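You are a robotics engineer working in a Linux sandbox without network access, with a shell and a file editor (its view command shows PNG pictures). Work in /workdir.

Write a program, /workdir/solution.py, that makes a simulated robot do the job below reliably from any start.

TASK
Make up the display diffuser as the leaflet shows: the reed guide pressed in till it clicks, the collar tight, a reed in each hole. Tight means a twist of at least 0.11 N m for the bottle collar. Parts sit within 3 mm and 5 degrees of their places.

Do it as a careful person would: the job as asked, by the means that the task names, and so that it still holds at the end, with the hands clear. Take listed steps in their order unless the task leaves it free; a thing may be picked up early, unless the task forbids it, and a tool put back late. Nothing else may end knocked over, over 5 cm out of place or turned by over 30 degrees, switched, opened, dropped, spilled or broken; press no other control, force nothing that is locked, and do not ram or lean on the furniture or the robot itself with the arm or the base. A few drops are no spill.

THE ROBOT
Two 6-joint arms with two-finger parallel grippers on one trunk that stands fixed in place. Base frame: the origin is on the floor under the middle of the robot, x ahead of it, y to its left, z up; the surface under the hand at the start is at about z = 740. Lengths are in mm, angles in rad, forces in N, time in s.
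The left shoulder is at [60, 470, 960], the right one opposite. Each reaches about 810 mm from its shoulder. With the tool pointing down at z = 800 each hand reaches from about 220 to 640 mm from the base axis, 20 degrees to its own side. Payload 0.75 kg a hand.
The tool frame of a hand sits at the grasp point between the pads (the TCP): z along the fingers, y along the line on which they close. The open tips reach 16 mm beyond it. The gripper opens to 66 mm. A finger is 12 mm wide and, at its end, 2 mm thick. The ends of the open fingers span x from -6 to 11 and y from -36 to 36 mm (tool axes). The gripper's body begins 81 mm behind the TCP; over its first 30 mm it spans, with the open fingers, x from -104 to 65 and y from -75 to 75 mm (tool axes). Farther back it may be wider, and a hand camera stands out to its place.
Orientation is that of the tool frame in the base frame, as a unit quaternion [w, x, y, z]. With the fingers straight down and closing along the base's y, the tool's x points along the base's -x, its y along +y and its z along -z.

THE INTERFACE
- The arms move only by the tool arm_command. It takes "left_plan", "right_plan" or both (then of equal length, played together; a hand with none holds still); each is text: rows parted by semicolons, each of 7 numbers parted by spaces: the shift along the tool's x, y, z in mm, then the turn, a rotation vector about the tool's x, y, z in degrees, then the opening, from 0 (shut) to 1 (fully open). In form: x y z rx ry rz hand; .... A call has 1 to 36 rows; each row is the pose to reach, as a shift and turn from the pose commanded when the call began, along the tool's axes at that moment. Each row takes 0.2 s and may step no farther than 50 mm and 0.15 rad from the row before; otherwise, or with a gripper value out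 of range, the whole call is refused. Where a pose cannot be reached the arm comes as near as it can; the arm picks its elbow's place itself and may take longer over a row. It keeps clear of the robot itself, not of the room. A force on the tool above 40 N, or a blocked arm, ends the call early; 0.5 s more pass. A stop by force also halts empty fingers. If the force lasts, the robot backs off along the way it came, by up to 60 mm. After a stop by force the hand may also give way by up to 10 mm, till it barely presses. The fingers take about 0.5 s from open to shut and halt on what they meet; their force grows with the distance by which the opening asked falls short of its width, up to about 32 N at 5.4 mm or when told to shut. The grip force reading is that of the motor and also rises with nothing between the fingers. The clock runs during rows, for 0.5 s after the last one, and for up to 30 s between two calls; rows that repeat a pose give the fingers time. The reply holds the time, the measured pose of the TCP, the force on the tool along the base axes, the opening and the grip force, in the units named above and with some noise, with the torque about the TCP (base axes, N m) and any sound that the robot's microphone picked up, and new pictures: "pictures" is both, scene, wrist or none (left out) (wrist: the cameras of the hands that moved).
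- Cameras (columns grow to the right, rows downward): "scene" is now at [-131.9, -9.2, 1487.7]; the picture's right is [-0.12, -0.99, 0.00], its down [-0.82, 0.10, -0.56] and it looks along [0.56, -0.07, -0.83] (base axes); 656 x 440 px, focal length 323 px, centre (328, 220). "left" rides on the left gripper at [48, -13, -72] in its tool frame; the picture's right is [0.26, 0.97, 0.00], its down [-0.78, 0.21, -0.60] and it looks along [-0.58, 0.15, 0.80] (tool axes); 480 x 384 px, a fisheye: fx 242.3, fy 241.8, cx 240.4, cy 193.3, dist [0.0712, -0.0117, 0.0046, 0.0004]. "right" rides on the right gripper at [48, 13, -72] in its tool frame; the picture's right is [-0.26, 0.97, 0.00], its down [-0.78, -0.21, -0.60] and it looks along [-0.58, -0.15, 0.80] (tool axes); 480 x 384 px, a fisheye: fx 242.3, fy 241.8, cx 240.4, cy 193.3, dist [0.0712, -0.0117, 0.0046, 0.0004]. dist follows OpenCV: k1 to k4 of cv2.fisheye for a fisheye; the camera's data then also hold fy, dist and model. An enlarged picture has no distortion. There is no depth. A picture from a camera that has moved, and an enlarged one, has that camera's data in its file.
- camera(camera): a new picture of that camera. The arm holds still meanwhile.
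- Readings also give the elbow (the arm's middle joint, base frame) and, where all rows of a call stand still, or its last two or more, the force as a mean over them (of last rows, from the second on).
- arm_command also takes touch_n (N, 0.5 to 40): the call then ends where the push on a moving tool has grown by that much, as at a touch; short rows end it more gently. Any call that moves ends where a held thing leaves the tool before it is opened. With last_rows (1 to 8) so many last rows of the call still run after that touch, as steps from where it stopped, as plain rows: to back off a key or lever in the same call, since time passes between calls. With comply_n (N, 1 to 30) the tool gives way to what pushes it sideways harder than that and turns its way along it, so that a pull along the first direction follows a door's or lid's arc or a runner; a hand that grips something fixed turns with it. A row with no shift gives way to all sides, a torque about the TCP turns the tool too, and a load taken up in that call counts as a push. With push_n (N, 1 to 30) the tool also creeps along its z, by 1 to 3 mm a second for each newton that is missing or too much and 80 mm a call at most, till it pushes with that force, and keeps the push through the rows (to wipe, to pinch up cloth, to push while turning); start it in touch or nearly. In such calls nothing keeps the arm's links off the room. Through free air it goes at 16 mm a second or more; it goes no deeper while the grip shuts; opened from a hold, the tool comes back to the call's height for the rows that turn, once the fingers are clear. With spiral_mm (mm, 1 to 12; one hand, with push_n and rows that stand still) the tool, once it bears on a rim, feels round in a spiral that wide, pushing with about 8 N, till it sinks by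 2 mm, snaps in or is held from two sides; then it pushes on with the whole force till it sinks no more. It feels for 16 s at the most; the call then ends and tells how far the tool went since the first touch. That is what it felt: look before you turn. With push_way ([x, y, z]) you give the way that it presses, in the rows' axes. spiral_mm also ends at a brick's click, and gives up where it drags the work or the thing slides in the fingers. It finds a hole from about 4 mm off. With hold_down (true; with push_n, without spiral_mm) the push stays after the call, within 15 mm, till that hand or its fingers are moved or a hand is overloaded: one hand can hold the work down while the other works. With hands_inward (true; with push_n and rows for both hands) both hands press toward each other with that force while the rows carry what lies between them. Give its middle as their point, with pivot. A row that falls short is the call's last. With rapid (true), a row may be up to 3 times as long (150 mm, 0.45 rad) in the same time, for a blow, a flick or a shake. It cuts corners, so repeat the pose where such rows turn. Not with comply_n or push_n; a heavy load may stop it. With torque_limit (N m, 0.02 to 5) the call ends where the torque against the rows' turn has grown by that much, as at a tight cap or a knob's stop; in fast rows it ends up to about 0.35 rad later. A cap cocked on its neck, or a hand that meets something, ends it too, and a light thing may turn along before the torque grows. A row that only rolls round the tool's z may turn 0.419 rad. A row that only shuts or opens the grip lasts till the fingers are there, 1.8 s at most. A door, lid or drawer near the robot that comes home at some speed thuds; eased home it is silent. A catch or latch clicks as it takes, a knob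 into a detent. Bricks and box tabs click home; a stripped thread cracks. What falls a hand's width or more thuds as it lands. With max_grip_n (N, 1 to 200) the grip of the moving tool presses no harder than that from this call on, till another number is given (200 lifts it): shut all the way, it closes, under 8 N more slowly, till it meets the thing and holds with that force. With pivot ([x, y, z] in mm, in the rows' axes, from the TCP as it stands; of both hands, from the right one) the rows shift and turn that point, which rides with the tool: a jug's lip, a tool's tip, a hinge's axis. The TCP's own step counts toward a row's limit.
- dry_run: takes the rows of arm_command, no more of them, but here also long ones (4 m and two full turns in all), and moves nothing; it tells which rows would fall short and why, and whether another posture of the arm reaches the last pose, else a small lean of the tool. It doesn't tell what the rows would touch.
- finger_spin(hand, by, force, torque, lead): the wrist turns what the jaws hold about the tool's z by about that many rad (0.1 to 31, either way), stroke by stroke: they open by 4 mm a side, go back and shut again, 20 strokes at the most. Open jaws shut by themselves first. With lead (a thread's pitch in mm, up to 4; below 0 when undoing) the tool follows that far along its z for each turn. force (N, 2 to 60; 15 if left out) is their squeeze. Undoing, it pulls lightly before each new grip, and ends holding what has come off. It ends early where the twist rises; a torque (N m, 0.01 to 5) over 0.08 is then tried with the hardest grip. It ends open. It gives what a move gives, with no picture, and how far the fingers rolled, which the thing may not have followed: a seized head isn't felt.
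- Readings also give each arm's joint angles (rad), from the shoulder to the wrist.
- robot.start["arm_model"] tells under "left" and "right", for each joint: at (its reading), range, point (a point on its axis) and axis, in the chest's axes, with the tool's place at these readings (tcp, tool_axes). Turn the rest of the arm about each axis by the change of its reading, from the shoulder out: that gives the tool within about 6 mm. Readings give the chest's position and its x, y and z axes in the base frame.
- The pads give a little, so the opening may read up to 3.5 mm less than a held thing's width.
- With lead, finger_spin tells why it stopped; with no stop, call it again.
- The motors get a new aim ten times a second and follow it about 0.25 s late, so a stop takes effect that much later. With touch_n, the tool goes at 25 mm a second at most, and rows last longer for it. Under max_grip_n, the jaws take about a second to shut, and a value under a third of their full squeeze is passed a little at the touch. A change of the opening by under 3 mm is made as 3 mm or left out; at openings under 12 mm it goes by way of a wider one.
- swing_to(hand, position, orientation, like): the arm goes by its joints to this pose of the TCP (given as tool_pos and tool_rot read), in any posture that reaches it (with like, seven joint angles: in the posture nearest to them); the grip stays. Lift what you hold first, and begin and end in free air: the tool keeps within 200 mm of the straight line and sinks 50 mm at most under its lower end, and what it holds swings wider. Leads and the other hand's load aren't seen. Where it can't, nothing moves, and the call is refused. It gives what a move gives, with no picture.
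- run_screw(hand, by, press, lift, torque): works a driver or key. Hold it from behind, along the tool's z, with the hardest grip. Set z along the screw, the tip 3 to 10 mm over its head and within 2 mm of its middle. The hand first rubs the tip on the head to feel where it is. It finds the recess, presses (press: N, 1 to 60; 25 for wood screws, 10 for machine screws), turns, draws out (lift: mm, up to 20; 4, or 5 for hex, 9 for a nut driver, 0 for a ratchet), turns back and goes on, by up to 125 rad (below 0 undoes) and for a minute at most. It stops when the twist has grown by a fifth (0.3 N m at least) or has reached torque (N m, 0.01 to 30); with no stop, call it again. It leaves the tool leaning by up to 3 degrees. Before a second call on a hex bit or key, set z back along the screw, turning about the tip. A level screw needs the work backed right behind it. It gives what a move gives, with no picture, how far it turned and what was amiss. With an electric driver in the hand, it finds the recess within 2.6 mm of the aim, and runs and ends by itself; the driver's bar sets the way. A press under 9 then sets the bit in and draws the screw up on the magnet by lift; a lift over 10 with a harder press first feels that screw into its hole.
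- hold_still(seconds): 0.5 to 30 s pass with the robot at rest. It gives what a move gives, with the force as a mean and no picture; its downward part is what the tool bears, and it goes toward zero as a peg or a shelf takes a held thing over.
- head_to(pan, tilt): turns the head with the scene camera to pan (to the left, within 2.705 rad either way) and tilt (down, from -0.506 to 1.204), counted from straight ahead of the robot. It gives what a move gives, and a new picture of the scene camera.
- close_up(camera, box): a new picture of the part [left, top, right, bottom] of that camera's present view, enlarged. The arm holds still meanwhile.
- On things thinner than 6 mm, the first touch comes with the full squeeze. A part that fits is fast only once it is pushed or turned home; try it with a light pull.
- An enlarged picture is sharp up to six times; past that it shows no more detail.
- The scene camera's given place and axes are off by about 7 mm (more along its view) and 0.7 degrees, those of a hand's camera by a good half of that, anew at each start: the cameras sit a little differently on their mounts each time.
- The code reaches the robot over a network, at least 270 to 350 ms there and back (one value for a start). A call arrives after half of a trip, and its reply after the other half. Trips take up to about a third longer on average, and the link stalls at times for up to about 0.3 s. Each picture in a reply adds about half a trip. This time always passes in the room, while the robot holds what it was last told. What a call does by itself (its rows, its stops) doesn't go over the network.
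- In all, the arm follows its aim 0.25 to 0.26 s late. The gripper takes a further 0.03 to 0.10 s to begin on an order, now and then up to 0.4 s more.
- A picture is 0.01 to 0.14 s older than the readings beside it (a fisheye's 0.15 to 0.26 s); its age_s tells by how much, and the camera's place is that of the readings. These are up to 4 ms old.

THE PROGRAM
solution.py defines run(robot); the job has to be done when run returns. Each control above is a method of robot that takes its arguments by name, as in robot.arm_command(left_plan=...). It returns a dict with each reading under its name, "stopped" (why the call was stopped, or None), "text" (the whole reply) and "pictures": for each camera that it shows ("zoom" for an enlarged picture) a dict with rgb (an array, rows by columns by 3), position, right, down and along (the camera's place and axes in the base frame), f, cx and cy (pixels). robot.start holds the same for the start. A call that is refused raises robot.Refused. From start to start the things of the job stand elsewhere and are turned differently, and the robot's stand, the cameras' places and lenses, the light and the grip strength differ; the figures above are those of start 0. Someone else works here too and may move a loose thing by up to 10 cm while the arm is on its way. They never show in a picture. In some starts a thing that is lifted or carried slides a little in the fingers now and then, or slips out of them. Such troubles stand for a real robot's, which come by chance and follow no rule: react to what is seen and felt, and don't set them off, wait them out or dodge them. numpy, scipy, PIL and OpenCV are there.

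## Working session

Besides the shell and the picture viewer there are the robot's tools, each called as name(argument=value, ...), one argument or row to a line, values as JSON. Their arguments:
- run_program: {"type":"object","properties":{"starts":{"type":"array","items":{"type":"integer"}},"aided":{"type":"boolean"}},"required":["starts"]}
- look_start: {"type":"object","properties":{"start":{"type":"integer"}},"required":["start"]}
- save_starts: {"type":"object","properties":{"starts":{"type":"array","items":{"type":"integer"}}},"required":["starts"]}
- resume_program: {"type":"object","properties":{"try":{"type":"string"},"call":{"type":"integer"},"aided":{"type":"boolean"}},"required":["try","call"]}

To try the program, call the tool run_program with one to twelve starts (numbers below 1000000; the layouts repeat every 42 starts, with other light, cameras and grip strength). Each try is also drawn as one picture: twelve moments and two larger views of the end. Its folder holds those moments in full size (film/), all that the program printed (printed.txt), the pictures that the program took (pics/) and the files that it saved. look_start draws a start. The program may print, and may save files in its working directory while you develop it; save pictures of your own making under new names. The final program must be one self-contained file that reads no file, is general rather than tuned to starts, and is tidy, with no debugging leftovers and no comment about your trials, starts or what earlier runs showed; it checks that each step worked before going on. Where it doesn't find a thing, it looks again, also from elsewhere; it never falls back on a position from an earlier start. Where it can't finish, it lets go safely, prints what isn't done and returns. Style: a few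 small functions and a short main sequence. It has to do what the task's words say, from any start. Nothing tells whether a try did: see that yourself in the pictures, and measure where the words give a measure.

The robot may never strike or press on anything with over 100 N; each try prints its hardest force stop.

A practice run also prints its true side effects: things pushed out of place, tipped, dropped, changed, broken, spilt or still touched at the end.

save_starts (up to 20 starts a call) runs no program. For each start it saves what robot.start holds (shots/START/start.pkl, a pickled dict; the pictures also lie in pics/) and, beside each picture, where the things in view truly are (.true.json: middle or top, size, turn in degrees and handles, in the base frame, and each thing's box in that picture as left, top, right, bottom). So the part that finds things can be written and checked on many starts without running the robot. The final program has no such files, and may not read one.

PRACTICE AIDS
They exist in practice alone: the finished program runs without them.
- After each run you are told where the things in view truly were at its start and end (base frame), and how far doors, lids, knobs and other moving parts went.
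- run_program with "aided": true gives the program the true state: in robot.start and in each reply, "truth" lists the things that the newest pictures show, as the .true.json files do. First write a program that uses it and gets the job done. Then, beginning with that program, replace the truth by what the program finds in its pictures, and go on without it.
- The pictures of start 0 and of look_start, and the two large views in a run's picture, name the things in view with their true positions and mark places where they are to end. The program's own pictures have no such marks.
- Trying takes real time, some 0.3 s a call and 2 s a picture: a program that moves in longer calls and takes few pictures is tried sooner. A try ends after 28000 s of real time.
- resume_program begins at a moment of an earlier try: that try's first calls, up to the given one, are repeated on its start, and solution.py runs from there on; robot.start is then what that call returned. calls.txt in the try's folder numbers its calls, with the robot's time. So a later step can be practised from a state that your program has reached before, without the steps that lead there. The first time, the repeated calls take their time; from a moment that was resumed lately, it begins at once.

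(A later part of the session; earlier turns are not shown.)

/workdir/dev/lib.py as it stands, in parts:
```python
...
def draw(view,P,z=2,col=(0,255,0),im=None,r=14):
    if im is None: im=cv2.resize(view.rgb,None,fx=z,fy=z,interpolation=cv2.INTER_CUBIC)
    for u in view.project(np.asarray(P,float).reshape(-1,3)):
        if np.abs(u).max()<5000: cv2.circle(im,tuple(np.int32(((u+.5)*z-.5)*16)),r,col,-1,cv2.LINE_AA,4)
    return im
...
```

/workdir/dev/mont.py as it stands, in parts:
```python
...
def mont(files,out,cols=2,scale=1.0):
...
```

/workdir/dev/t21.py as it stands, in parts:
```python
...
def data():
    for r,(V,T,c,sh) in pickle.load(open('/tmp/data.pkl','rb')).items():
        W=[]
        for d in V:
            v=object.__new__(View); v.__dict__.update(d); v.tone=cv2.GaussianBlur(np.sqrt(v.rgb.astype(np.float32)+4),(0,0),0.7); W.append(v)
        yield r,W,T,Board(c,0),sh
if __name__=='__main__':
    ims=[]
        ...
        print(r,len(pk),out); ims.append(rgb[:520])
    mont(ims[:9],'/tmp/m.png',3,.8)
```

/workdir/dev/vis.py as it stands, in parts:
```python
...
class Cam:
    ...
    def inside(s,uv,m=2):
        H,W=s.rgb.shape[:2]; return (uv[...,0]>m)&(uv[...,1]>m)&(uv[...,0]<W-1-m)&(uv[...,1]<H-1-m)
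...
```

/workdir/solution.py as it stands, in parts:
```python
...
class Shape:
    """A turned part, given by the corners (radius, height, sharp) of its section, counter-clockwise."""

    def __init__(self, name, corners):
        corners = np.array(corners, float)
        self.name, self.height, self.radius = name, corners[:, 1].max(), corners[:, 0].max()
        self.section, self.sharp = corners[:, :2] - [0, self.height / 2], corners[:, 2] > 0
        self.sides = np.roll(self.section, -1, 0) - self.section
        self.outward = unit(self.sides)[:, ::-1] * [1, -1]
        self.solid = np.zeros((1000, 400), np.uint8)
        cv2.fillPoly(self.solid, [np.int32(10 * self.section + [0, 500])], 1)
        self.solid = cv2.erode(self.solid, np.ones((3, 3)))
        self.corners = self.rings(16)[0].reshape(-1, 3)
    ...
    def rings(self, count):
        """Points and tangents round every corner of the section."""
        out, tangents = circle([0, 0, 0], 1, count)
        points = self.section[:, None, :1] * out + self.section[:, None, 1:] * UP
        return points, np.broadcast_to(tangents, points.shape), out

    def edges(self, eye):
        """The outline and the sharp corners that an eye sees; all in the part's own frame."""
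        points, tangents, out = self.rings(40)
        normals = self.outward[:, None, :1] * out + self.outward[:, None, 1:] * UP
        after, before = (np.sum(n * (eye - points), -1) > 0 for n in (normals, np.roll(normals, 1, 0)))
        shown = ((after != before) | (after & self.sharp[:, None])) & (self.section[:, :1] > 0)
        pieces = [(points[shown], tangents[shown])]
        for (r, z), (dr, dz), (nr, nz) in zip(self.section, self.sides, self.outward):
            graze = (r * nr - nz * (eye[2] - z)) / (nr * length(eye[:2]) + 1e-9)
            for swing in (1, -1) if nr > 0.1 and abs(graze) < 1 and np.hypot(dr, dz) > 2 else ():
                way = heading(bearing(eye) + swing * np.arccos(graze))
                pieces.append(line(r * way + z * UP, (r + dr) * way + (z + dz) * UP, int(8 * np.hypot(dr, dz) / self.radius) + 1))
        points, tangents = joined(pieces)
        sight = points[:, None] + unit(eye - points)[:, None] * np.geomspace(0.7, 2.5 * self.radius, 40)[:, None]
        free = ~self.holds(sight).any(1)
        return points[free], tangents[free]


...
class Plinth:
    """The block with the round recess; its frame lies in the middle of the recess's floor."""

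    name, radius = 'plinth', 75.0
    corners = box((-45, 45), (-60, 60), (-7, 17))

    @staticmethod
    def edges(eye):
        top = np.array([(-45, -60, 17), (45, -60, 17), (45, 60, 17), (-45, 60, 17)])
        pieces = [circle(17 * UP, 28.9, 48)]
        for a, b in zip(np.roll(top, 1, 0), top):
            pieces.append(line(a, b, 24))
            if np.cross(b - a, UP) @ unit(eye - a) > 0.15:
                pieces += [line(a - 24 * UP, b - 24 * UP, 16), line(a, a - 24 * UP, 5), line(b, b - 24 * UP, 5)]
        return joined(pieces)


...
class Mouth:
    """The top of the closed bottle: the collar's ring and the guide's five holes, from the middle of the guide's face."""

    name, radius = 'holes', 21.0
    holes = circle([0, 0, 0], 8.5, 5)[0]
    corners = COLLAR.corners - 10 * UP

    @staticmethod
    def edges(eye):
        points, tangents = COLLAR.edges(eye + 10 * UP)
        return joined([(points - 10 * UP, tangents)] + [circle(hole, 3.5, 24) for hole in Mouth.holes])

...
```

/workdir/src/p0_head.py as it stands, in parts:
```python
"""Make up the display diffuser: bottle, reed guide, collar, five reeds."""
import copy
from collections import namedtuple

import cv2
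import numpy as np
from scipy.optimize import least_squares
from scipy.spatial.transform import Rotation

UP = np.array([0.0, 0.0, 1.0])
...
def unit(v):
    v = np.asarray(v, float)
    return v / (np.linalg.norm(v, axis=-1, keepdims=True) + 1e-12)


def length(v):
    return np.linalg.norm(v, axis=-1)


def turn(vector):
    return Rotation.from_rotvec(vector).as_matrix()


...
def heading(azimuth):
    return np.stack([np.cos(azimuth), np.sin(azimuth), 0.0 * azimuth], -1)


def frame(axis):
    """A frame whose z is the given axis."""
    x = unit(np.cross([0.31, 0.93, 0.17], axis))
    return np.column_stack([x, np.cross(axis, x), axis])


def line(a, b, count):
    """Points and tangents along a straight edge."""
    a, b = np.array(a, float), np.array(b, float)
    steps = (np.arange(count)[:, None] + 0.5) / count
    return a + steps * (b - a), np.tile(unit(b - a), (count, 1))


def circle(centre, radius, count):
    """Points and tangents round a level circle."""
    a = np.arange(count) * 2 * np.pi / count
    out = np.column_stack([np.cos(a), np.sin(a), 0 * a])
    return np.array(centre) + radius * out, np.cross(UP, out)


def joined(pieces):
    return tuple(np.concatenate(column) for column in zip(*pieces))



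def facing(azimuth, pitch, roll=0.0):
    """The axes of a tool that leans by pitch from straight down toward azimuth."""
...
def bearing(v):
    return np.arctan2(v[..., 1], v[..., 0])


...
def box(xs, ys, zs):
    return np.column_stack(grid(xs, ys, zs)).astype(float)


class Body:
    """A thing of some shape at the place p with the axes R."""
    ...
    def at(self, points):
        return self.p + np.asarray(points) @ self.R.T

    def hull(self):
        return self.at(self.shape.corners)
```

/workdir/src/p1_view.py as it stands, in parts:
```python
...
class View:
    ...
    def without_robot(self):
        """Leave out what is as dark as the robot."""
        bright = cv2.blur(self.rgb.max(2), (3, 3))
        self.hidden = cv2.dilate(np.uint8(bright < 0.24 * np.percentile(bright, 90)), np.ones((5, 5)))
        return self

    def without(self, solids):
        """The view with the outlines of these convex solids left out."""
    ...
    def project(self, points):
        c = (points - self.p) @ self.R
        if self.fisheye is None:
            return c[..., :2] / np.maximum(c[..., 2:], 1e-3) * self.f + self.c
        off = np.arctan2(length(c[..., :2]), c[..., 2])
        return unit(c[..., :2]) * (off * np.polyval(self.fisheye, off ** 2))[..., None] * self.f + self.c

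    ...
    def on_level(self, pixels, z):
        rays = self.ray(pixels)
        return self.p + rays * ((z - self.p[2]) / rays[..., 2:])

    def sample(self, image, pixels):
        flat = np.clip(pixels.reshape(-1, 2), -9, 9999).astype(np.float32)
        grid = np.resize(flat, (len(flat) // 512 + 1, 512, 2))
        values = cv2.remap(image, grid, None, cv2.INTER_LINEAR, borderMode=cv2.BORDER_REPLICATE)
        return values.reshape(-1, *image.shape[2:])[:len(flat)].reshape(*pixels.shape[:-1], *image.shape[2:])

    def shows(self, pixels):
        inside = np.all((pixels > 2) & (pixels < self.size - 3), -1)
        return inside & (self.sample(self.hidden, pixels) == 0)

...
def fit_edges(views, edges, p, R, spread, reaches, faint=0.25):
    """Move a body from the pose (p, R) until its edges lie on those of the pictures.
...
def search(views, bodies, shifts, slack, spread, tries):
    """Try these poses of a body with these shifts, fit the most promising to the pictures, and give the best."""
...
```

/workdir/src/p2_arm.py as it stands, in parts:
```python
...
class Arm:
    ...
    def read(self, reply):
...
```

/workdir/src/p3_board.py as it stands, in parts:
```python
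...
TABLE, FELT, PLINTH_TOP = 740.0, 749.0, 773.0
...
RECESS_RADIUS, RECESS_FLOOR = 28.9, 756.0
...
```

```bash
cd /workdir; sed -n '/^def run/,$p' runs/017_start0/solution.py | cut -c1-260; cut -c1-200 runs/017_start0/printed.txt | head -40
```

```text
def run(robot):
    robot=Recorder(robot)
    try:
        arms,scene,plinth,bottle,held=robot.load('/workdir/runs/016_start0/state_guideset.pkl'); a=arms['left']; tip=held.at(-7.5*UP)
        p,R=pose_for(a,held,plinth.p+86*UP,-7.5*UP); a.rest(); print(a.off(p,R,tip))
        for k in range(16):
            bear(a,p,R,tip,2.0); say(a,'%s'%a.off(p,R,tip))
            if k%4==3: scene.picture(bottle.p,60); print(T(robot,'reed guide','diffuser bottle','teak plinth'))
            if a.force[2]>31 or 'click' in a.reply['text']: break
        scene.picture(bottle.p,60); print(T(robot,'reed guide','diffuser bottle','teak plinth'))
        robot.keep('pressed',(arms,scene,plinth,bottle,held))
    finally: robot.save()
[ 0.33 -0.85 -6.44]
 490.4 [ 0.19 -0.68 -6.5 ] [390.44  70.61 858.18] tilt [ 1.64 -1.93] roll -0.02 F [ 3.1 -4.3 10.2] T [0.05, 0.15, 0.01] w 28.8 g 32.2 []
 491.5 [ 0.09 -0.48 -6.5 ] [390.34  70.81 858.18] tilt [ 1.63 -1.93] roll -0.02 F [ 1.7 -2.8 12.1] T [0.0, 0.08, 0.04] w 28.8 g 32.2 []
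 492.6 [-0.32 -0.25 -6.6 ] [389.96  71.06 858.08] tilt [ 1.54 -1.99] roll -0.02 F [ 2.9 -1.3 12.7] T [0.01, -0.03, 0.03] w 28.8 g 32.0 []
 493.7 [-0.41 -0.19 -6.8 ] [389.89  71.14 857.88] tilt [ 1.53 -2.03] roll -0.02 F [ 2.5 -4.4 13.8] T [0.07, 0.13, 0.09] w 28.8 g 31.8 []
[([389.0, 73.0, 842.0], -63.0, 3), ([389.0, 72.0, 798.0], -102.0, 0), ([389.0, 73.0, 761.0], -90.0, 0)]
 495.4 [-0.42  0.43 -6.69] [389.89  71.75 857.98] tilt [ 1.5  -2.01] roll -0.02 F [ 1.1  0.7 15.8] T [-0.11, -0.04, 0.07] w 28.8 g 31.8 []
 496.6 [-0.42  0.43 -6.69] [389.89  71.75 857.98] tilt [ 1.5  -2.01] roll -0.02 F [ 1.5 -2.9 17.3] T [0.06, 0.11, 0.09] w 28.8 g 31.8 []
 497.7 [-0.85  0.96 -6.82] [389.53  72.15 857.84] tilt [ 1.29 -1.67] roll -0.02 F [-0.8  1.1 17.8] T [0.07, -0.06, 0.04] w 28.8 g 31.8 ['heard: snap']
 498.9 [-0.74  0.95 -6.91] [389.65  72.15 857.76] tilt [ 1.29 -1.69] roll -0.02 F [ 1.  -2.4 22.3] T [0.36, 0.13, 0.09] w 28.8 g 32.4 []
[([389.0, 74.0, 842.0], -63.0, 1), ([389.0, 73.0, 798.0], -102.0, 0), ([389.0, 73.0, 761.0], -90.0, 0)]
 500.8 [-0.74  0.98 -6.93] [389.61  72.15 857.73] tilt [ 1.38 -1.61] roll -0.02 F [-1.8  1.  21. ] T [0.15, -0.09, 0.0] w 28.8 g 31.6 []
 501.9 [-0.65  0.92 -7.04] [389.73  72.05 857.62] tilt [ 1.3  -1.53] roll -0.02 F [-2.3  1.6 23.8] T [0.34, -0.03, 0.07] w 28.8 g 31.9 []
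 503.1 [-0.11  0.83 -7.24] [390.37  71.85 857.4 ] tilt [ 1.05 -1.22] roll -0.02 F [-3.7  4.6 25.6] T [0.13, -0.11, 0.14] w 28.8 g 31.4 []
 504.2 [-0.01  0.83 -7.24] [390.46  71.85 857.41] tilt [ 1.06 -1.23] roll -0.02 F [-3.4  2.9 27.8] T [0.3, 0.04, 0.09] w 28.8 g 32.1 []
[([389.0, 73.0, 841.0], -63.0, 0), ([389.0, 73.0, 798.0], -102.0, 0), ([389.0, 73.0, 761.0], -90.0, 0)]
 505.9 [ 0.1   0.73 -7.23] [390.56  71.76 857.42] tilt [ 1.08 -1.25] roll -0.02 F [-3.9  4.7 30.4] T [0.24, -0.08, -0.02] w 28.8 g 32.4 []
 507.0 [ 0.26  0.67 -7.27] [390.75  71.66 857.36] tilt [ 1.01 -1.16] roll -0.02 F [-4.5  5.6 30.2] T [0.13, -0.13, -0.06] w 28.8 g 31.8 []
 508.1 [ 0.38  0.52 -7.26] [390.88  71.53 857.38] tilt [ 1.01 -1.18] roll -0.02 F [-1.9  2.9 34.4] T [0.38, 0.11, -0.05] w 28.8 g 32.4 []
[([389.0, 73.0, 841.0], -63.0, 0), ([389.0, 73.0, 798.0], -102.0, 0), ([389.0, 73.0, 761.0], -90.0, 0)]
KEPT pressed at call 401 t 508.1
```

```bash
cd /workdir/dev; grep -h "commanded pose is now" ../runs/021_start0/printed.txt | head -1 | cut -c120-600; cat > t31.py <<'E'
from t21 import *
ims=[]
for r,V,T,b,sh in data():
    if r[9:] not in ('0','8','5'): continue
    v=[v for v in V if v.kind=='strip' and v.cam=='right'][0] if r[9:]=='8' else min([v for v in V if v.kind=='tile'],key=lambda v:length(v.project(b.at(0,-190,760))-v.size/2))
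    x,y=np.meshgrid(np.arange(110,-110,-.4),np.arange(-60,-320,-.4),indexing='ij'); P=b.centre+np.stack([x,y,0*x+762],-1)
    im=v.sample(v.rgb,v.project(P)).copy()
    for k in range(-100,101,20): cv2.putText(im,str(k),(0,int((110-k)/.4)+4),0,.4,(0,255,0)); cv2.line(im,(30,int((110-k)/.4)),(45,int((110-k)/.4)),(0,255,0))
    for k in range(-300,-61,20): cv2.putText(im,str(k),(int((-60-k)/.4)-20,12),0,.4,(0,255,0)); cv2.line(im,(int((-60-k)/.4),15),(int((-60-k)/.4),30),(0,255,0))
    ims.append(im)
mont(ims,'/tmp/m.png',3,1)
E
python3 t31.py
```

```text
31.6 ['stopped in row 3 (left hand): the torque grew by the amount asked; the commanded pose is now the measured one']
```

View /tmp/m.png

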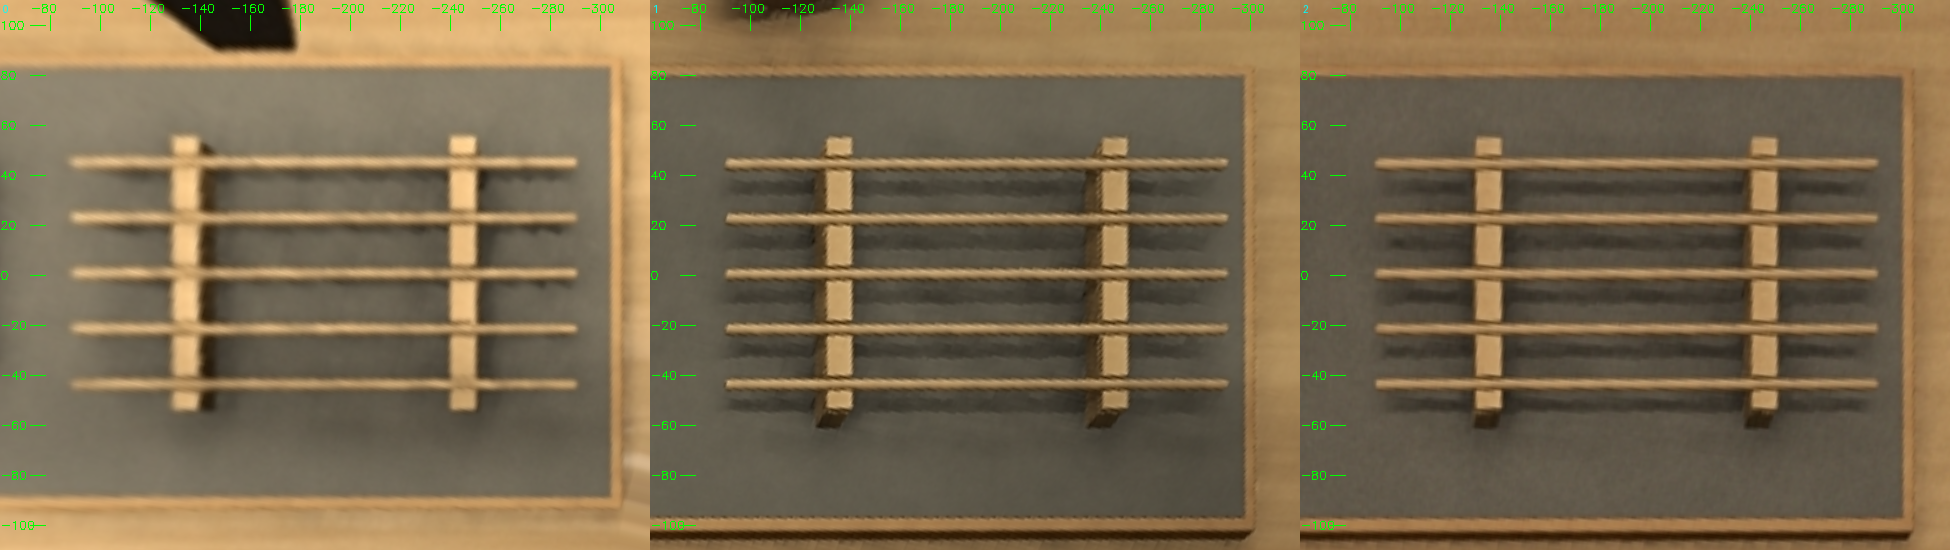

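```bash
cd /workdir; cp -r src src_old; python3 - <<'E'
import re
def sub(f,a,b,n=1):
    s=open(f).read(); assert a in s,(f,a); open(f,'w').write(s.replace(a,b,n))
sub('src/p0_head.py','import copy\nfrom collections import namedtuple\n','import copy\nfrom collections import namedtuple\nfrom functools import lru_cache\n')
sub('src/p0_head.py','from scipy.spatial.transform','from scipy.spatial import ConvexHull\nfrom scipy.spatial.transform')
sub('src/p0_head.py','''zip(*pieces))



def''','''zip(*pieces))


def''')
sub('src/p0_head.py','''    def hull(self):
        return self.at(self.shape.corners)
''','''    def hull(self):
        return self.at(self.shape.corners)

    def distance(self, points):
        return self.shape.distance((points - self.p) @ self.R)

    def moved(self, shift):
        return Body(self.shape, self.p + shift, self.R)


class Block:
    """The shape of a box."""

    def __init__(self, xs, ys, zs):
        self.corners = box(xs, ys, zs)

    def distance(self, points):
        gaps = np.maximum(self.corners[0] - points, points - self.corners[-1])
        return np.maximum(np.maximum(gaps[..., 0], gaps[..., 1]), gaps[..., 2])

''')
E
cat > src/p4_parts.py <<'E'

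# ---------------------------------------------------------------- the parts

class Shape:
    """A turned part, given by the corners (radius, height, sharp) of its section, counter-clockwise.

    grips are the heights above its middle at which the pads may take it, the best first.
    """

    def __init__(self, name, corners, grips, weight=0.0):
        corners = np.array(corners, float)
        self.name, self.grips, self.weight = name, grips, weight
        self.height, self.radius = corners[:, 1].max(), corners[:, 0].max()
        self.section, self.sharp = corners[:, :2] - [0, self.height / 2], corners[:, 2] > 0
        self.sides = np.roll(self.section, -1, 0) - self.section
        self.outward = unit(self.sides)[:, ::-1] * [1, -1]
        self.solid = np.zeros((1000, 400), np.uint8)
        cv2.fillPoly(self.solid, [np.int32(10 * self.section + [0, 500])], 1)
        self.solid = cv2.erode(self.solid, np.ones((3, 3)))
        self.corners = self.rings(16)[0].reshape(-1, 3)
        self.size, self.foot = np.hypot(self.radius, self.height / 2), -self.height / 2 * UP

    def distance(self, points):
        return np.maximum(np.hypot(points[..., 0], points[..., 1]) - self.radius, np.abs(points[..., 2]) - self.height / 2)

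    def holds(self, points):
        rows, columns = np.clip(10 * points[..., 2] + 500, 0, 999), np.minimum(10 * length(points[..., :2]), 399)
        return self.solid[rows.astype(int), columns.astype(int)] > 0

    def rings(self, count):
        """Points and tangents round every corner of the section."""
        out, tangents = circle([0, 0, 0], 1, count)
        points = self.section[:, None, :1] * out + self.section[:, None, 1:] * UP
        return points, np.broadcast_to(tangents, points.shape), out

    def edges(self, eye):
        """The outline and the sharp corners that an eye sees; all in the part's own frame."""
        points, tangents, out = self.rings(40)
        normals = self.outward[:, None, :1] * out + self.outward[:, None, 1:] * UP
        after, before = (np.sum(n * (eye - points), -1) > 0 for n in (normals, np.roll(normals, 1, 0)))
        shown = ((after != before) | (after & self.sharp[:, None])) & (self.section[:, :1] > 0)
        pieces = [(points[shown], tangents[shown])]
        for (r, z), (dr, dz), (nr, nz) in zip(self.section, self.sides, self.outward):
            graze = (r * nr - nz * (eye[2] - z)) / (nr * length(eye[:2]) + 1e-9)
            for swing in (1, -1) if nr > 0.1 and abs(graze) < 1 and np.hypot(dr, dz) > 2 else ():
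                way = heading(bearing(eye) + swing * np.arccos(graze))
                count = int(8 * np.hypot(dr, dz) / self.radius) + 1
                pieces.append(line(r * way + z * UP, (r + dr) * way + (z + dz) * UP, count))
        points, tangents = joined(pieces)
        sight = points[:, None] + unit(eye - points)[:, None] * np.geomspace(0.7, 2.5 * self.radius, 40)[:, None]
        free = ~self.holds(sight).any(1)
        return points[free], tangents[free]


class Reed(Shape):
    """A thin rod."""

    def __init__(self):
        super().__init__('reed', [(1.5, 0, 0), (1.5, 100, 0), (1.5, 200, 0), (0, 200, 0)], [96.0])

    def edges(self, eye):
        side = self.radius * unit(np.cross(UP, eye))
        return joined([line(k * side + self.foot, k * side - self.foot, 100) for k in (1, -1)] +
                      [line(k * self.foot - 0.7 * side, k * self.foot + 0.7 * side, 5) for k in (1, -1)])


class Plinth(Block):
    """The block with the round recess; its frame lies in the middle of the recess's floor."""

    name, size = 'plinth', 70.0

    def __init__(self):
        super().__init__((-45, 45), (-60, 60), (-7, 17))

    def edges(self, eye):
        top = self.corners[[1, 5, 7, 3]]
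        pieces = [circle(17 * UP, RECESS_RADIUS, 48)]
        for a, b in zip(np.roll(top, 1, 0), top):
            pieces.append(line(a, b, 24))
            if np.cross(b - a, UP) @ unit(eye - a) > 0.15:
                pieces += [line(a - 24 * UP, b - 24 * UP, 16), line(a, a - 24 * UP, 5), line(b, b - 24 * UP, 5)]
        return joined(pieces)


class Leaflet(Block):
    """The standing card; its frame lies in the middle of its lower edge, with z up its face."""

    name, lean = 'leaflet', turn([0, 0.35, 0])

    def __init__(self):
        super().__init__((0, 200), (-210, 210), (-70, 282))

    def edges(self, eye):
        face = np.array([(0, -210, 0), (0, 210, 0), (0, 210, 282), (0, -210, 282)])
        return joined([line(a, b, 30) for a, b in zip(np.roll(face, 1, 0), face)])


class Mouth:
    """The top of the closed bottle: the collar's ring and the guide's five holes, from the middle of the guide's face."""

    name, size, holes = 'holes', 24.0, circle([0, 0, 0], 8.5, 5)[0]

    def edges(self, eye):
        points, tangents = COLLAR.edges(eye + 10 * UP)
        return joined([(points - 10 * UP, tangents)] + [circle(hole, 3.5, 24) for hole in self.holes])


BOTTLE = Shape('bottle', [(0, 0, 0), (27, 0, 0), (28, 1.5, 0), (28, 17.4, 1), (28, 41.8, 1), (28, 56.2, 0), (23.2, 64.2, 0),
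                          (16, 69, 1), (16, 86, 1), (13.6, 86, 1), (13.6, 40, 0), (0, 40, 0)], [-8.0], 2.5)
GUIDE = Shape('reed guide', [(0, 7, 0), (11.1, 7, 1), (11.1, 0, 1), (11.9, 0, 1), (12.6, 7, 1), (15, 7, 1), (15, 15, 1),
                             (0, 15, 0)], [3.5, -2.0])
COLLAR = Shape('collar', [(17, 0, 1), (21, 0, 1), (21, 23.3, 0), (20.3, 24, 1), (14, 24, 1), (13.2, 23.2, 0), (13.2, 22, 0),
                          (17, 22, 0)], [2.0])
REED, PLINTH, LEAFLET, MOUTH = Reed(), Plinth(), Leaflet(), Mouth()
E
cat > src/p5_bench.py <<'E'

# ---------------------------------------------------------------- the bench

PLATFORM_TOP = 836.0
ANY_AXES = [frame(np.cos(tilt) * UP + np.sin(tilt) * heading(way)) for tilt in np.radians(np.arange(0, 181, 15))
            for way in np.linspace(0, 2 * np.pi, max(1, round(24 * np.sin(tilt))), endpoint=False)]


def find_platform(view):
    """The robot's own platform, which reaches over the table's edge."""
    x, y = np.meshgrid(np.arange(130, 230, 0.5), np.arange(-300, 300, 10.0))
    pixels = view.project(np.stack([x, y, 0 * x + PLATFORM_TOP], -1))
    profile = np.median(view.sample(view.tone, pixels), 0)
    slope = length(profile[8:] - profile[:-8])
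    rise = np.argmax(slope > min(0.5 * slope.max(), 1.0))
    return Body(Block((-600, 0), (-900, 900), (-200, 0)), [x[0, 4 + rise + slope[rise:rise + 12].argmax()], 0, PLATFORM_TOP])


def find_leaflet(view, board):
    """Try the card's outline at all places behind the board, and fit the one that is palest inside."""
    points, tangents = LEAFLET.edges(None)
    pale = cv2.blur(np.log(view.rgb[..., 2] + np.float32(20)), (3, 3))
    places = board.centre + box(np.arange(100, 400, 10), np.arange(-250, 251, 10), TABLE)
    tried = []
    for yaw in np.arange(-0.7, 0.71, 0.04):
        R = turn(yaw * UP) @ LEAFLET.lean
        inner, outer = (view.project(places[:, None] + (points + k * np.cross([1, 0, 0], tangents)) @ R.T) for k in (8, -8))
        step = np.clip(view.sample(pale, inner) - view.sample(pale, outer), -0.3, 0.3)
        merits = np.sum(step * view.shows(inner) * view.shows(outer) * np.repeat([1, 2, 1, 1], 30), 1)
        tried.append((merits.max(), yaw, places[merits.argmax()]))
    _, yaw, place = max(tried)
    fit = fit_edges([view], LEAFLET.edges, place, turn(yaw * UP) @ LEAFLET.lean, [6, 6, 0.1, 0.001, 0.001, 0.03], (4, 3, 2))
    return Body(LEAFLET, fit.p, fit.R)


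class Bench:
    """The table with all that is known to be on it."""

    def __init__(self, scene):
        self.scene, self.board = scene, scene.board
        self.platform, self.leaflet = find_platform(scene.view), find_leaflet(scene.view, self.board)
        self.table = Body(Block((-2000, 2000), (-2000, 2000), (0, TABLE)), [0, 0, 0])
        self.felt = Body(Block((-95, 95), (-310, 310), (0, FELT)), self.board.centre, self.board.R)
        self.rails = [Body(Block((-54, 54), (-5, 5), (0, 14)), self.board.at(0, y, FELT), self.board.R) for y in (-135, -245)]
        self.plinth = Body(PLINTH, self.board.seat, self.board.R)
        self.parts, self.lying, self.standing = {}, [], []

    def things(self, but=()):
        every = [self.table, self.felt, self.platform, self.leaflet, self.plinth, *self.rails, *self.parts.values(),
                 *self.lying, *self.standing]
        return [body for body in every if body not in but]

    def room(self, points, but=()):
        """How far each point is from the nearest thing."""
        return np.min([body.distance(points) for body in self.things(but)], 0)

    def floor(self, view, pixel, height):
        """The level on which a thing rests that is seen at this pixel, so far above that level."""
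        for body in (self.plinth, self.felt):
            top = body.hull()[:, 2].max()
            if body.distance(view.on_level(pixel, top + height) - (height + 1) * UP) < 0:
                return top
        return TABLE

    def map_of(self, view, z):
        """The table's top as this picture shows it, in cells of a millimetre: places, colours, and where it is shown."""
        x, y = np.meshgrid(np.arange(self.platform.p[0] - 15, self.board.centre[0] + 300),
                           np.arange(-520, 520) + self.board.centre[1], indexing='ij')
        places = np.stack([x, y, 0 * x + z], -1)
        pixels = view.project(places)
        seen = view.shows(pixels) & (self.platform.distance(view.on_level(pixels, PLATFORM_TOP - 1)) > 2)
        return places, view.sample(view.tone, pixels), seen & (self.leaflet.distance(places - 60 * unit(places - view.p)) > 0)

    def spots(self, view):
        """Places where edges run every way and nothing known lies, each with its strength."""
        known = [self.plinth, *self.rails, *self.parts.values(), *self.lying, *self.standing]
        places, tone, seen = self.map_of(view.without([body.hull() for body in known]), FELT + 11)
        dx, dy = (cv2.Sobel(tone, -1, *order) / 8 for order in ((1, 0), (0, 1)))
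        weight = seen / (np.sqrt((dx * dx + dy * dy).sum(2)) + 0.5) ** 1.5
        xx, xy, yy = (cv2.GaussianBlur(np.float32((a * b).sum(2) * weight), (0, 0), 9) for a, b in ((dx, dx), (dx, dy), (dy, dy)))
        strength = (xx + yy) / 2 - np.hypot((xx - yy) / 2, xy)
        peaks = (strength == cv2.dilate(strength, np.ones((31, 31)))) & (strength > 0.04)
        return list(zip(strength[peaks], places[peaks]))

    def resting(self, view, shape, point, far):
        """The best fit of a part that lies any way up within so many mm of where this point is seen."""
        pixel, slack = view.project(point), shape.radius / 13
        floor, steps = self.floor(view, pixel, shape.radius), np.arange(-far, far + 0.1, 1.3 * slack)
        bodies = [Body(shape, view.on_level(pixel, floor - (shape.corners @ R[2]).min()), R) for R in ANY_AXES]
        return search([view], bodies, box(steps, steps, 0), slack, [3, 3, 3, 0.1, 0.1, 0.1], 12)

    def guesses(self, views, shape, count):
        """Where these pictures may show a part, the likeliest first."""
        spots = sorted(((*spot, view) for view in views for spot in self.spots(view)), key=lambda spot: -spot[0])
        others = [body.hull() for body in self.parts.values()]
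        fits = [self.resting(view.without(others), shape, place, shape.height / 2 + 8) for _, place, view in spots[:count]]
        clear = [self.table, self.felt, self.plinth, *self.rails, *self.lying]
        found = []
        for body in sorted(fits, key=lambda body: -body.merit):
            if body.merit > 1.5 and self.room(body.p, clear) > 3 and all(length(body.p - one.p) > 20 for one in found):
                found.append(body)
        return found
E
cd dev; cat > t32.py <<'E'
from t21 import *
class Sc: pass
def bench_of(V,b):
    s=Sc(); s.board=b; s.view=[v for v in V if v.kind=='whole'][0].without_robot(); return Bench(s)
if __name__=='__main__':
    ims=[]
    for r,V,T,b,sh in data():
        t=time.time(); B=bench_of(V,b); v=B.scene.view
        print(r,'platform %.1f'%(B.platform.p[0]-sh[0]),'leaflet',B.leaflet.p[:2]-b.centre[:2],'yaw %.0f'%np.degrees(bearing(B.leaflet.R[:,0])),'%.1f'%(time.time()-t))
        im=draw(v,B.leaflet.at(LEAFLET.edges(None)[0]),1,r=20); im=draw(v,B.platform.p+box(0,np.arange(-400,400,20),0),1,(255,0,0),im,r=16); ims.append(im[:330])
    mont(ims,'/tmp/m.png',5,.6)
E
python3 t32.py
```

```text
025_start8 platform 176.5 leaflet [267.56 -25.59] yaw 7 0.8
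025_start5 platform 176.5 leaflet [261.78 -24.07] yaw 3 0.8
025_start10 platform 176.5 leaflet [230.91  -5.42] yaw 9 0.8
025_start14 platform 177.5 leaflet [235.03 -82.  ] yaw 4 0.8
025_start9 platform 176.5 leaflet [240.75 -79.21] yaw 14 0.8
025_start7 platform 176.5 leaflet [226.51 -22.05] yaw -7 0.8
026_start0 platform 176.0 leaflet [262.08  -0.01] yaw -5 0.8
026_start1 platform 176.5 leaflet [265.82 -63.87] yaw 16 0.8
026_start2 platform 177.5 leaflet [234.48 -86.48] yaw 15 0.8
026_start3 platform 177.0 leaflet [262.02 -85.41] yaw -7 0.8
026_start4 platform 177.5 leaflet [261.61 -21.22] yaw 1 0.8
026_start6 platform 176.0 leaflet [239.64 -97.92] yaw 14 0.8
026_start11 platform 176.0 leaflet [224.87 -14.97] yaw 6 0.8
026_start12 platform 177.0 leaflet [256.59 -80.72] yaw -13 0.9
026_start13 platform 177.0 leaflet [238.08  -8.56] yaw 4 0.9
026_start15 platform 176.5 leaflet [265.06  25.86] yaw -20 0.9
026_start16 platform 176.5 leaflet [ 260.7  -120.01] yaw 15 0.9
026_start18 platform 176.5 leaflet [235.04 -36.28] yaw -1 0.9
```

View /tmp/m.png

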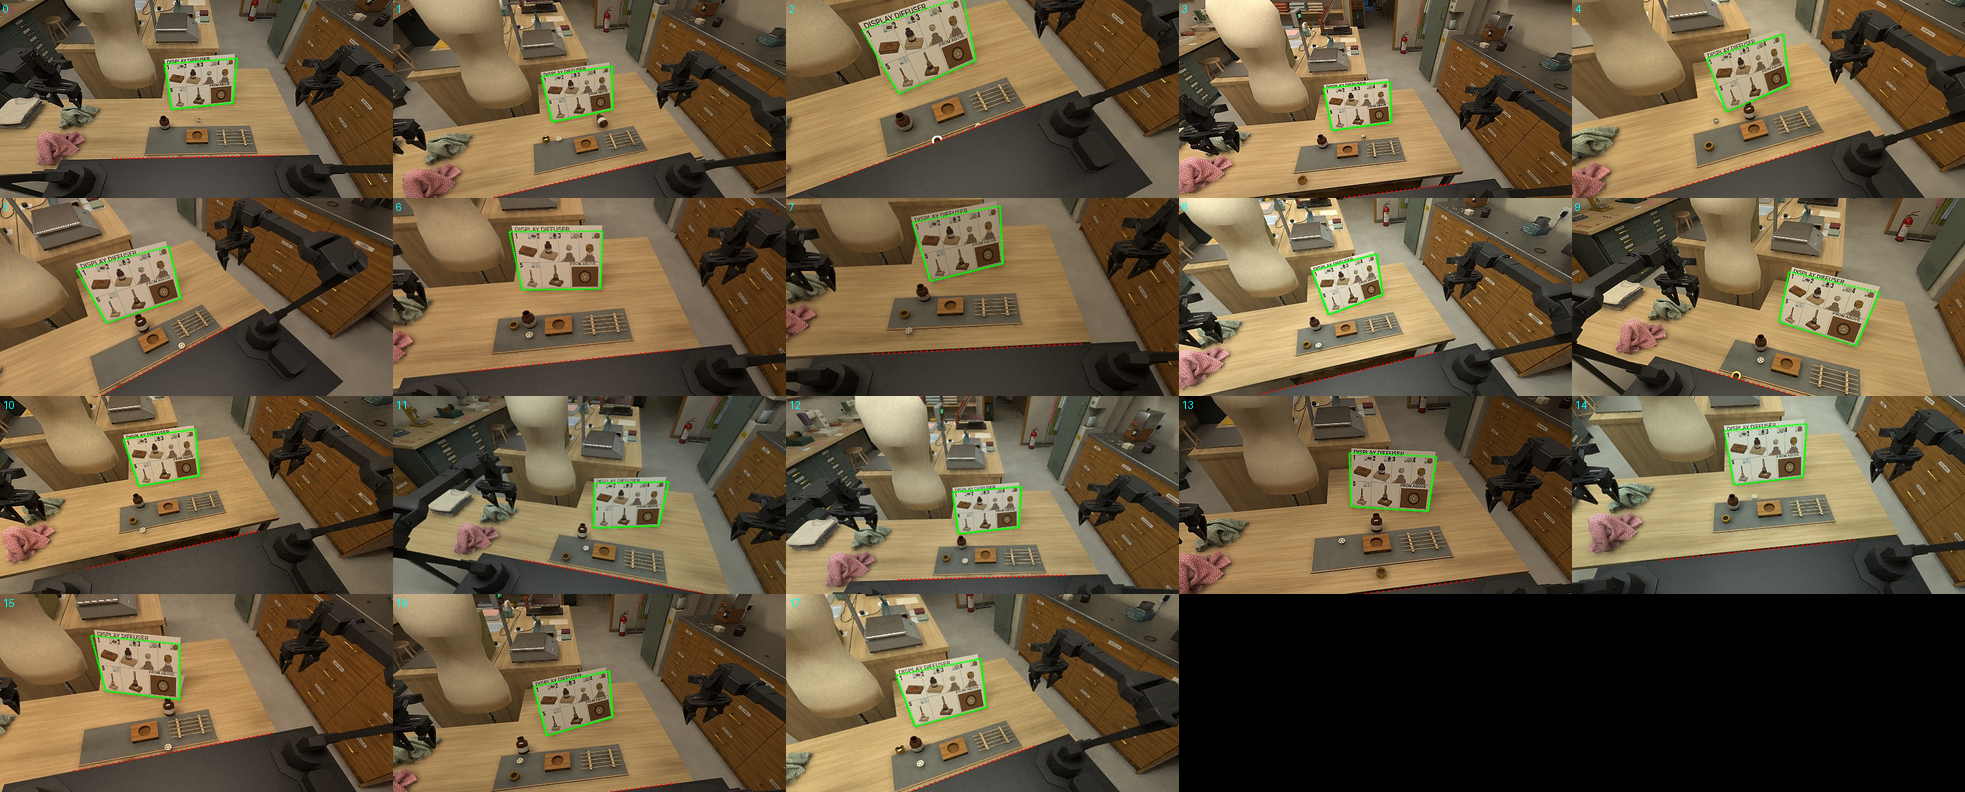

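```bash
cd /workdir/dev; cat > t33.py <<'E'
from t32 import *
D=[(bench_of(V,b),b) for r,V,T,b,sh in data()]
for H in (275,282,290,297,305):
    o=[]
    for lean in (.3,.35,.4,.44,.47,.5,.55):
        face=np.array([(0,-210,0),(0,210,0),(0,210,H),(0,-210,H)]); E=joined([line(a,c,30) for a,c in zip(np.roll(face,1,0),face)]); s=[]
        for B,b in D:
            f=fit_edges([B.scene.view],lambda e:E,B.leaflet.p,turn(bearing(B.leaflet.R[:,0])*UP)@turn([0,lean,0]),[10,10,.1,.001,.001,.05],(7,5,4,3,2,2)); s.append(f.support)
        o.append(np.mean(s))
    print(H,np.array(o))
E
python3 t33.py
```

```text
275 [0.55 0.59 0.71 0.75 0.78 0.78 0.64]
282 [0.57 0.6  0.67 0.72 0.77 0.75 0.62]
290 [0.53 0.54 0.62 0.63 0.65 0.63 0.6 ]
297 [0.55 0.61 0.67 0.69 0.75 0.7  0.66]
305 [0.59 0.69 0.79 0.82 0.85 0.82 0.71]
```

```bash
cd /workdir/dev; cat >> t33.py <<'E'
E
sed -i 's/for H in (275,282,290,297,305)/for H in (305,310,315,320,326)/' t33.py; python3 t33.py; cat > t34.py <<'E'
from t32 import *
ims=[]
for k,(r,V,T,b,sh) in enumerate(data()):
    if k not in (2,6,15): continue
    B=bench_of(V,b); v=B.scene.view; H=312; face=np.array([(0,-210,0),(0,210,0),(0,210,H),(0,-210,H)]); E=joined([line(a,c,30) for a,c in zip(np.roll(face,1,0),face)])
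    f=fit_edges([v],lambda e:E,B.leaflet.p,turn(bearing(B.leaflet.R[:,0])*UP)@turn([0,.46,0]),[10,10,.1,.001,.001,.05],(7,5,4,3,2,2)); print(f.p-b.centre)
    im=draw(v,f.p+E[0]@f.R.T,3); u=v.project(f.p+150*f.R[:,2])*3; ims.append(cv2.getRectSubPix(im,(640,560),tuple(u)))
mont(ims,'/tmp/m.png',3,1)
E
python3 t34.py
```

```text
305 [0.59 0.69 0.79 0.82 0.85 0.82 0.71]
310 [0.61 0.58 0.6  0.66 0.72 0.71 0.78]
315 [0.5  0.48 0.55 0.66 0.71 0.69 0.55]
320 [0.45 0.48 0.53 0.65 0.71 0.69 0.54]
326 [0.47 0.48 0.56 0.65 0.72 0.7  0.56]
[230.79  -5.09 740.  ]
[262.41  -0.99 740.  ]
[258.62  32.98 740.  ]
```

View /tmp/m.png

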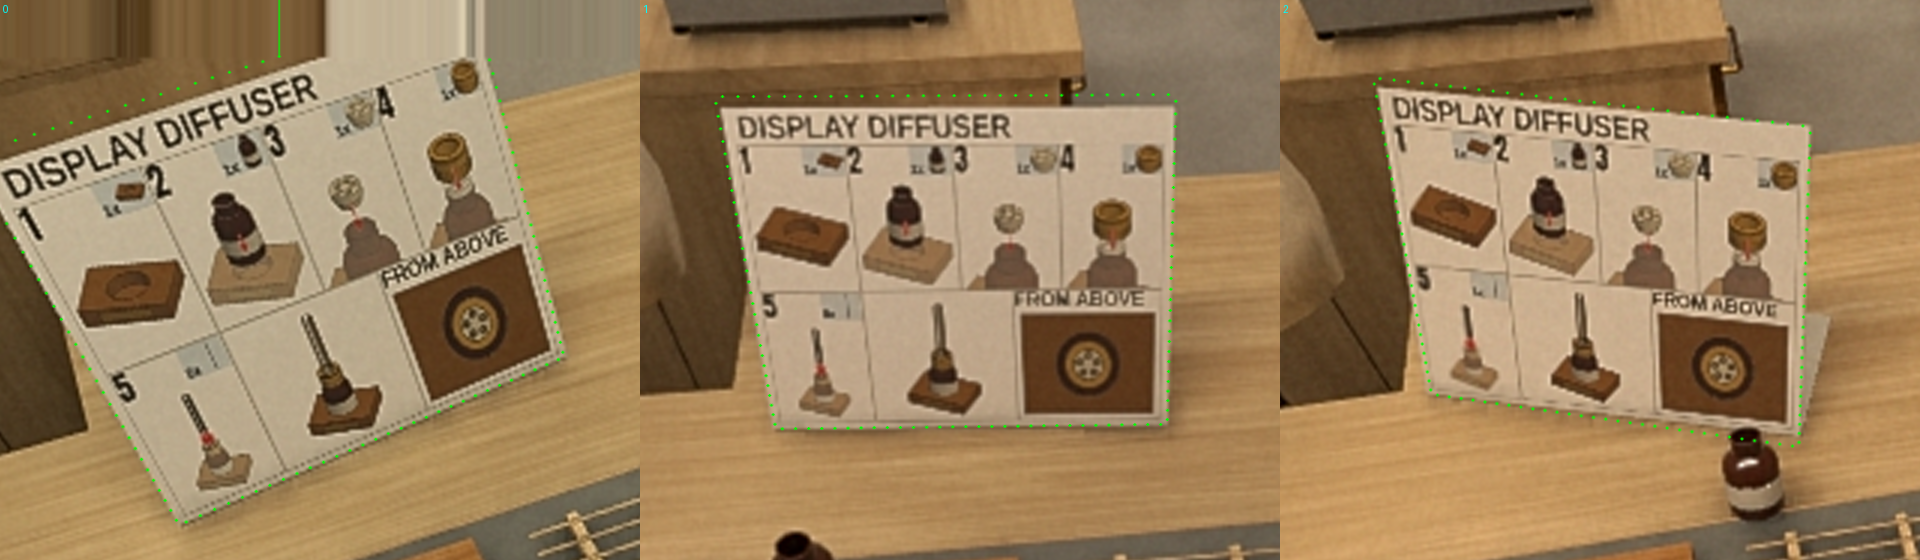

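```bash
cd /workdir; sed -i 's/turn(\[0, 0.35, 0\])/turn([0, 0.48, 0])/; s/(-70, 282)/(-100, 303)/; s/(0, 210, 282), (0, -210, 282)/(0, 210, 303), (0, -210, 303)/' src/p4_parts.py
cat >> src/p5_bench.py <<'E'

    def reeds_in(self, view):
        """The reeds that this picture shows lying about, the plainest first."""
        places, tone, seen = self.map_of(view.without([body.hull() for body in self.standing]), FELT + 8)
        seen &= np.abs(Block((-93, 93), (-308, 308), (-999, 999)).distance((places - self.board.centre) @ self.board.R) - 1) > 9
        low, high = np.argwhere(seen).min(0), np.argwhere(seen).max(0)
        span = int(length(high - low))
        found = []
        for way in np.radians(np.arange(0, 180, 1.5)):
            axes = turn(way * UP)[:2, :2]
            to_map = np.column_stack([axes, (low + high) / 2 - axes @ [span / 2, span / 2]])
            bright, shown = (cv2.warpAffine(image, to_map[::-1], (span, span), flags=cv2.INTER_LINEAR + cv2.WARP_INVERSE_MAP)
                             for image in (tone.mean(2), np.float32(seen)))
            bright = cv2.blur(bright, (7, 1))
            ridge = np.clip(bright - np.maximum(np.roll(bright, 3, 0), np.roll(bright, -3, 0)), -0.1, 0.6) * shown
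            merit = cv2.sepFilter2D(ridge, -1, np.repeat([-1.0, 1, -1], [30, 201, 30]) / 120, np.ones(1))
            for row, column in np.argwhere((merit > 0.25) & (merit == cv2.dilate(merit, np.ones((9, 201))))):
                place = places[0, 0] + np.r_[to_map @ [column, row, 1], 0]
                found.append((merit[row, column], Body(REED, place, frame(heading(way)))))
        return found
E
cd dev; cat > t35.py <<'E'
from t32 import *
for r,V,T,b,sh in data():
    t=time.time(); B=bench_of(V,b); tiles=[v for v in V if v.kind=='tile']
    F=sorted((f for v in tiles for f in B.reeds_in(v)),key=lambda f:-f[0]); K=[]
    for m,f in F:
        if all(k.distance(f.at([[0,0,-50],[0,0,0],[0,0,50]])).mean()>7 for _,k in K): K.append((m,f))
    print(r[9:],'%.1fs'%(time.time()-t),' '.join('%.2f(%.0f,%.0f,%.0f)'%(m,*(f.p-b.centre)[:2],np.degrees(bearing(f.axis))) for m,f in K[:9]))
E
python3 t35.py
```

```text
8 14.9s 1.00(48,-187,90) 0.99(-40,-194,90) 0.99(4,-190,90) 0.99(-18,-194,90) 0.99(26,-194,90) 0.73(282,-176,98) 0.62(-113,202,90) 0.61(-19,-268,88) 0.59(27,-111,88)
5 16.0s 1.00(-18,-194,90) 0.99(-40,-194,90) 0.99(48,-194,90) 0.99(26,-194,90) 0.98(4,-190,90) 0.74(266,-178,93) 0.59(48,-106,92) 0.57(3,-281,88) 0.56(-39,-267,92)
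10 15.0s 0.99(26,-192,90) 0.99(-18,-194,90) 0.98(4,-192,90) 0.98(48,-194,90) 0.97(-40,-194,90) 0.77(-110,212,90) 0.74(-110,-188,90) 0.72(242,-103,99) 0.63(-110,-76,90)
14 19.0s 0.99(-16,-188,90) 0.98(6,-193,90) 0.98(50,-192,90) 0.98(-39,-189,90) 0.98(28,-188,90) 0.72(242,-237,94) 0.63(-18,-99,92) 0.59(-222,186,90) 0.59(4,-112,92)
9 17.5s 1.00(-40,-193,90) 0.98(49,-194,90) 0.97(27,-194,90) 0.97(-18,-195,90) 0.96(5,-194,90) 0.74(268,-209,104) 0.59(48,-105,92) 0.57(4,-282,88) 0.56(28,-268,92)
7 14.9s 0.99(-40,-194,90) 0.99(48,-194,90) 0.99(26,-194,90) 0.98(4,-190,90) 0.97(-18,-194,90) 0.73(-112,-34,90) 0.70(-112,95,90) 0.67(210,-125,84) 0.62(4,-108,90)
0 17.0s 0.99(-40,-193,90) 0.98(49,-192,90) 0.98(-18,-193,90) 0.97(27,-193,90) 0.97(4,-190,90) 0.59(246,-139,84) 0.57(-39,-275,92) 0.56(48,-111,92) 0.55(-19,-119,92)
1 18.0s 0.99(-17,-192,90) 0.98(6,-192,90) 0.97(50,-192,90) 0.97(-39,-189,90) 0.97(28,-190,90) 0.57(-18,-118,92) 0.56(48,-119,92) 0.56(-38,-288,92) 0.55(-16,-278,92)
2 21.4s 0.98(-17,-194,90) 0.98(-39,-190,90) 0.97(5,-193,90) 0.97(50,-193,90) 0.95(27,-190,90) 0.71(263,-219,105) 0.64(-227,150,90) 0.63(-18,-106,92) 0.60(-16,-275,92)
3 16.7s 1.00(26,-194,90) 0.99(-40,-194,90) 0.99(4,-189,90) 0.99(48,-193,90) 0.99(-18,-194,90) 0.72(239,-238,82) 0.60(-39,-274,92) 0.59(-41,-115,92) 0.57(27,-109,88)
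4 21.5s 0.98(5,-194,90) 0.98(28,-190,90) 0.98(-16,-190,90) 0.98(50,-194,90) 0.97(-38,-190,90) 0.85(-232,-52,90) 0.82(-232,-206,90) 0.72(-232,22,90) 0.71(-232,212,90)
6 16.7s 0.99(26,-194,90) 0.99(-18,-194,90) 0.99(-40,-194,90) 0.98(4,-190,90) 0.98(48,-194,90) 0.64(269,-232,104) 0.59(-39,-276,92) 0.58(47,-109,92) 0.55(-17,-90,88)
11 17.1s 0.99(-40,-194,90) 0.98(-18,-193,90) 0.98(49,-194,90) 0.98(4,-190,90) 0.97(27,-193,90) 0.68(240,-171,98) 0.62(231,-97,96) 0.60(47,-101,92) 0.58(-17,-107,88)
12 19.9s 0.99(4,-194,90) 0.99(50,-194,90) 0.99(-18,-194,90) 0.99(26,-194,90) 0.97(-40,-194,90) 0.64(217,-225,76) 0.62(-16,-272,92) 0.59(48,-104,92) 0.58(4,-116,92)
13 18.6s 0.99(49,-194,90) 0.98(5,-194,90) 0.98(-17,-194,90) 0.98(27,-190,90) 0.97(-39,-191,90) 0.61(240,-103,93) 0.58(28,-281,92) 0.57(-18,-106,92) 0.55(6,-112,88)
15 15.4s 0.99(-18,-193,90) 0.99(-40,-194,90) 0.98(4,-192,90) 0.98(26,-192,90) 0.96(49,-192,90) 0.70(221,-86,70) 0.70(-112,206,90) 0.60(-113,-28,90) 0.58(3,-108,92)
16 16.8s 0.99(-17,-193,90) 0.99(49,-189,90) 0.99(27,-194,90) 0.99(-40,-194,90) 0.98(4,-192,90) 0.60(48,-106,92) 0.57(295,-271,105) 0.57(273,-185,105) 0.56(-17,-108,88)
18 15.1s 0.99(4,-190,90) 0.99(-18,-194,90) 0.98(-40,-194,90) 0.98(26,-194,90) 0.97(48,-194,90) 0.67(229,-188,88) 0.56(-17,-112,88) 0.55(27,-99,88) 0.54(5,-266,92)
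```

```bash
cd /workdir; ls src dev | tr '\n' ' '; tail -25 src/p5_bench.py
```

```text
dev: a1.py a2.py a3.py a4.py base.py calls.py e1.py e10.py e11.py e12.py e13.py e14.py e2.py e3.py e4.py e5.py e6.py e7.py e8.py e9.py hook.py kin.py lib.py mk.sh mont.py seen.py t1.py t10.py t11.py t12.py t13.py t2.py t20.py t21.py t22.py t3.py t30.py t31.py t32.py t33.py t34.py t35.py t4.py t5.py t6.py t7.py t8.py t9.py util.py vis.py  src: p0_head.py p1_view.py p2_arm.py p3_board.py p4_parts.py p5_bench.py         found = []
        for body in sorted(fits, key=lambda body: -body.merit):
            if body.merit > 1.5 and self.room(body.p, clear) > 3 and all(length(body.p - one.p) > 20 for one in found):
                found.append(body)
        return found

    def reeds_in(self, view):
        """The reeds that this picture shows lying about, the plainest first."""
        places, tone, seen = self.map_of(view.without([body.hull() for body in self.standing]), FELT + 8)
        seen &= np.abs(Block((-93, 93), (-308, 308), (-999, 999)).distance((places - self.board.centre) @ self.board.R) - 1) > 9
        low, high = np.argwhere(seen).min(0), np.argwhere(seen).max(0)
        span = int(length(high - low))
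        found = []
        for way in np.radians(np.arange(0, 180, 1.5)):
            axes = turn(way * UP)[:2, :2]
            to_map = np.column_stack([axes, (low + high) / 2 - axes @ [span / 2, span / 2]])
            bright, shown = (cv2.warpAffine(image, to_map[::-1], (span, span), flags=cv2.INTER_LINEAR + cv2.WARP_INVERSE_MAP)
                             for image in (tone.mean(2), np.float32(seen)))
            bright = cv2.blur(bright, (7, 1))
            ridge = np.clip(bright - np.maximum(np.roll(bright, 3, 0), np.roll(bright, -3, 0)), -0.1, 0.6) * shown
            merit = cv2.sepFilter2D(ridge, -1, np.repeat([-1.0, 1, -1], [30, 201, 30]) / 120, np.ones(1))
            for row, column in np.argwhere((merit > 0.25) & (merit == cv2.dilate(merit, np.ones((9, 201))))):
                place = places[0, 0] + np.r_[to_map @ [column, row, 1], 0]
                found.append((merit[row, column], Body(REED, place, frame(heading(way)))))
        return found
```

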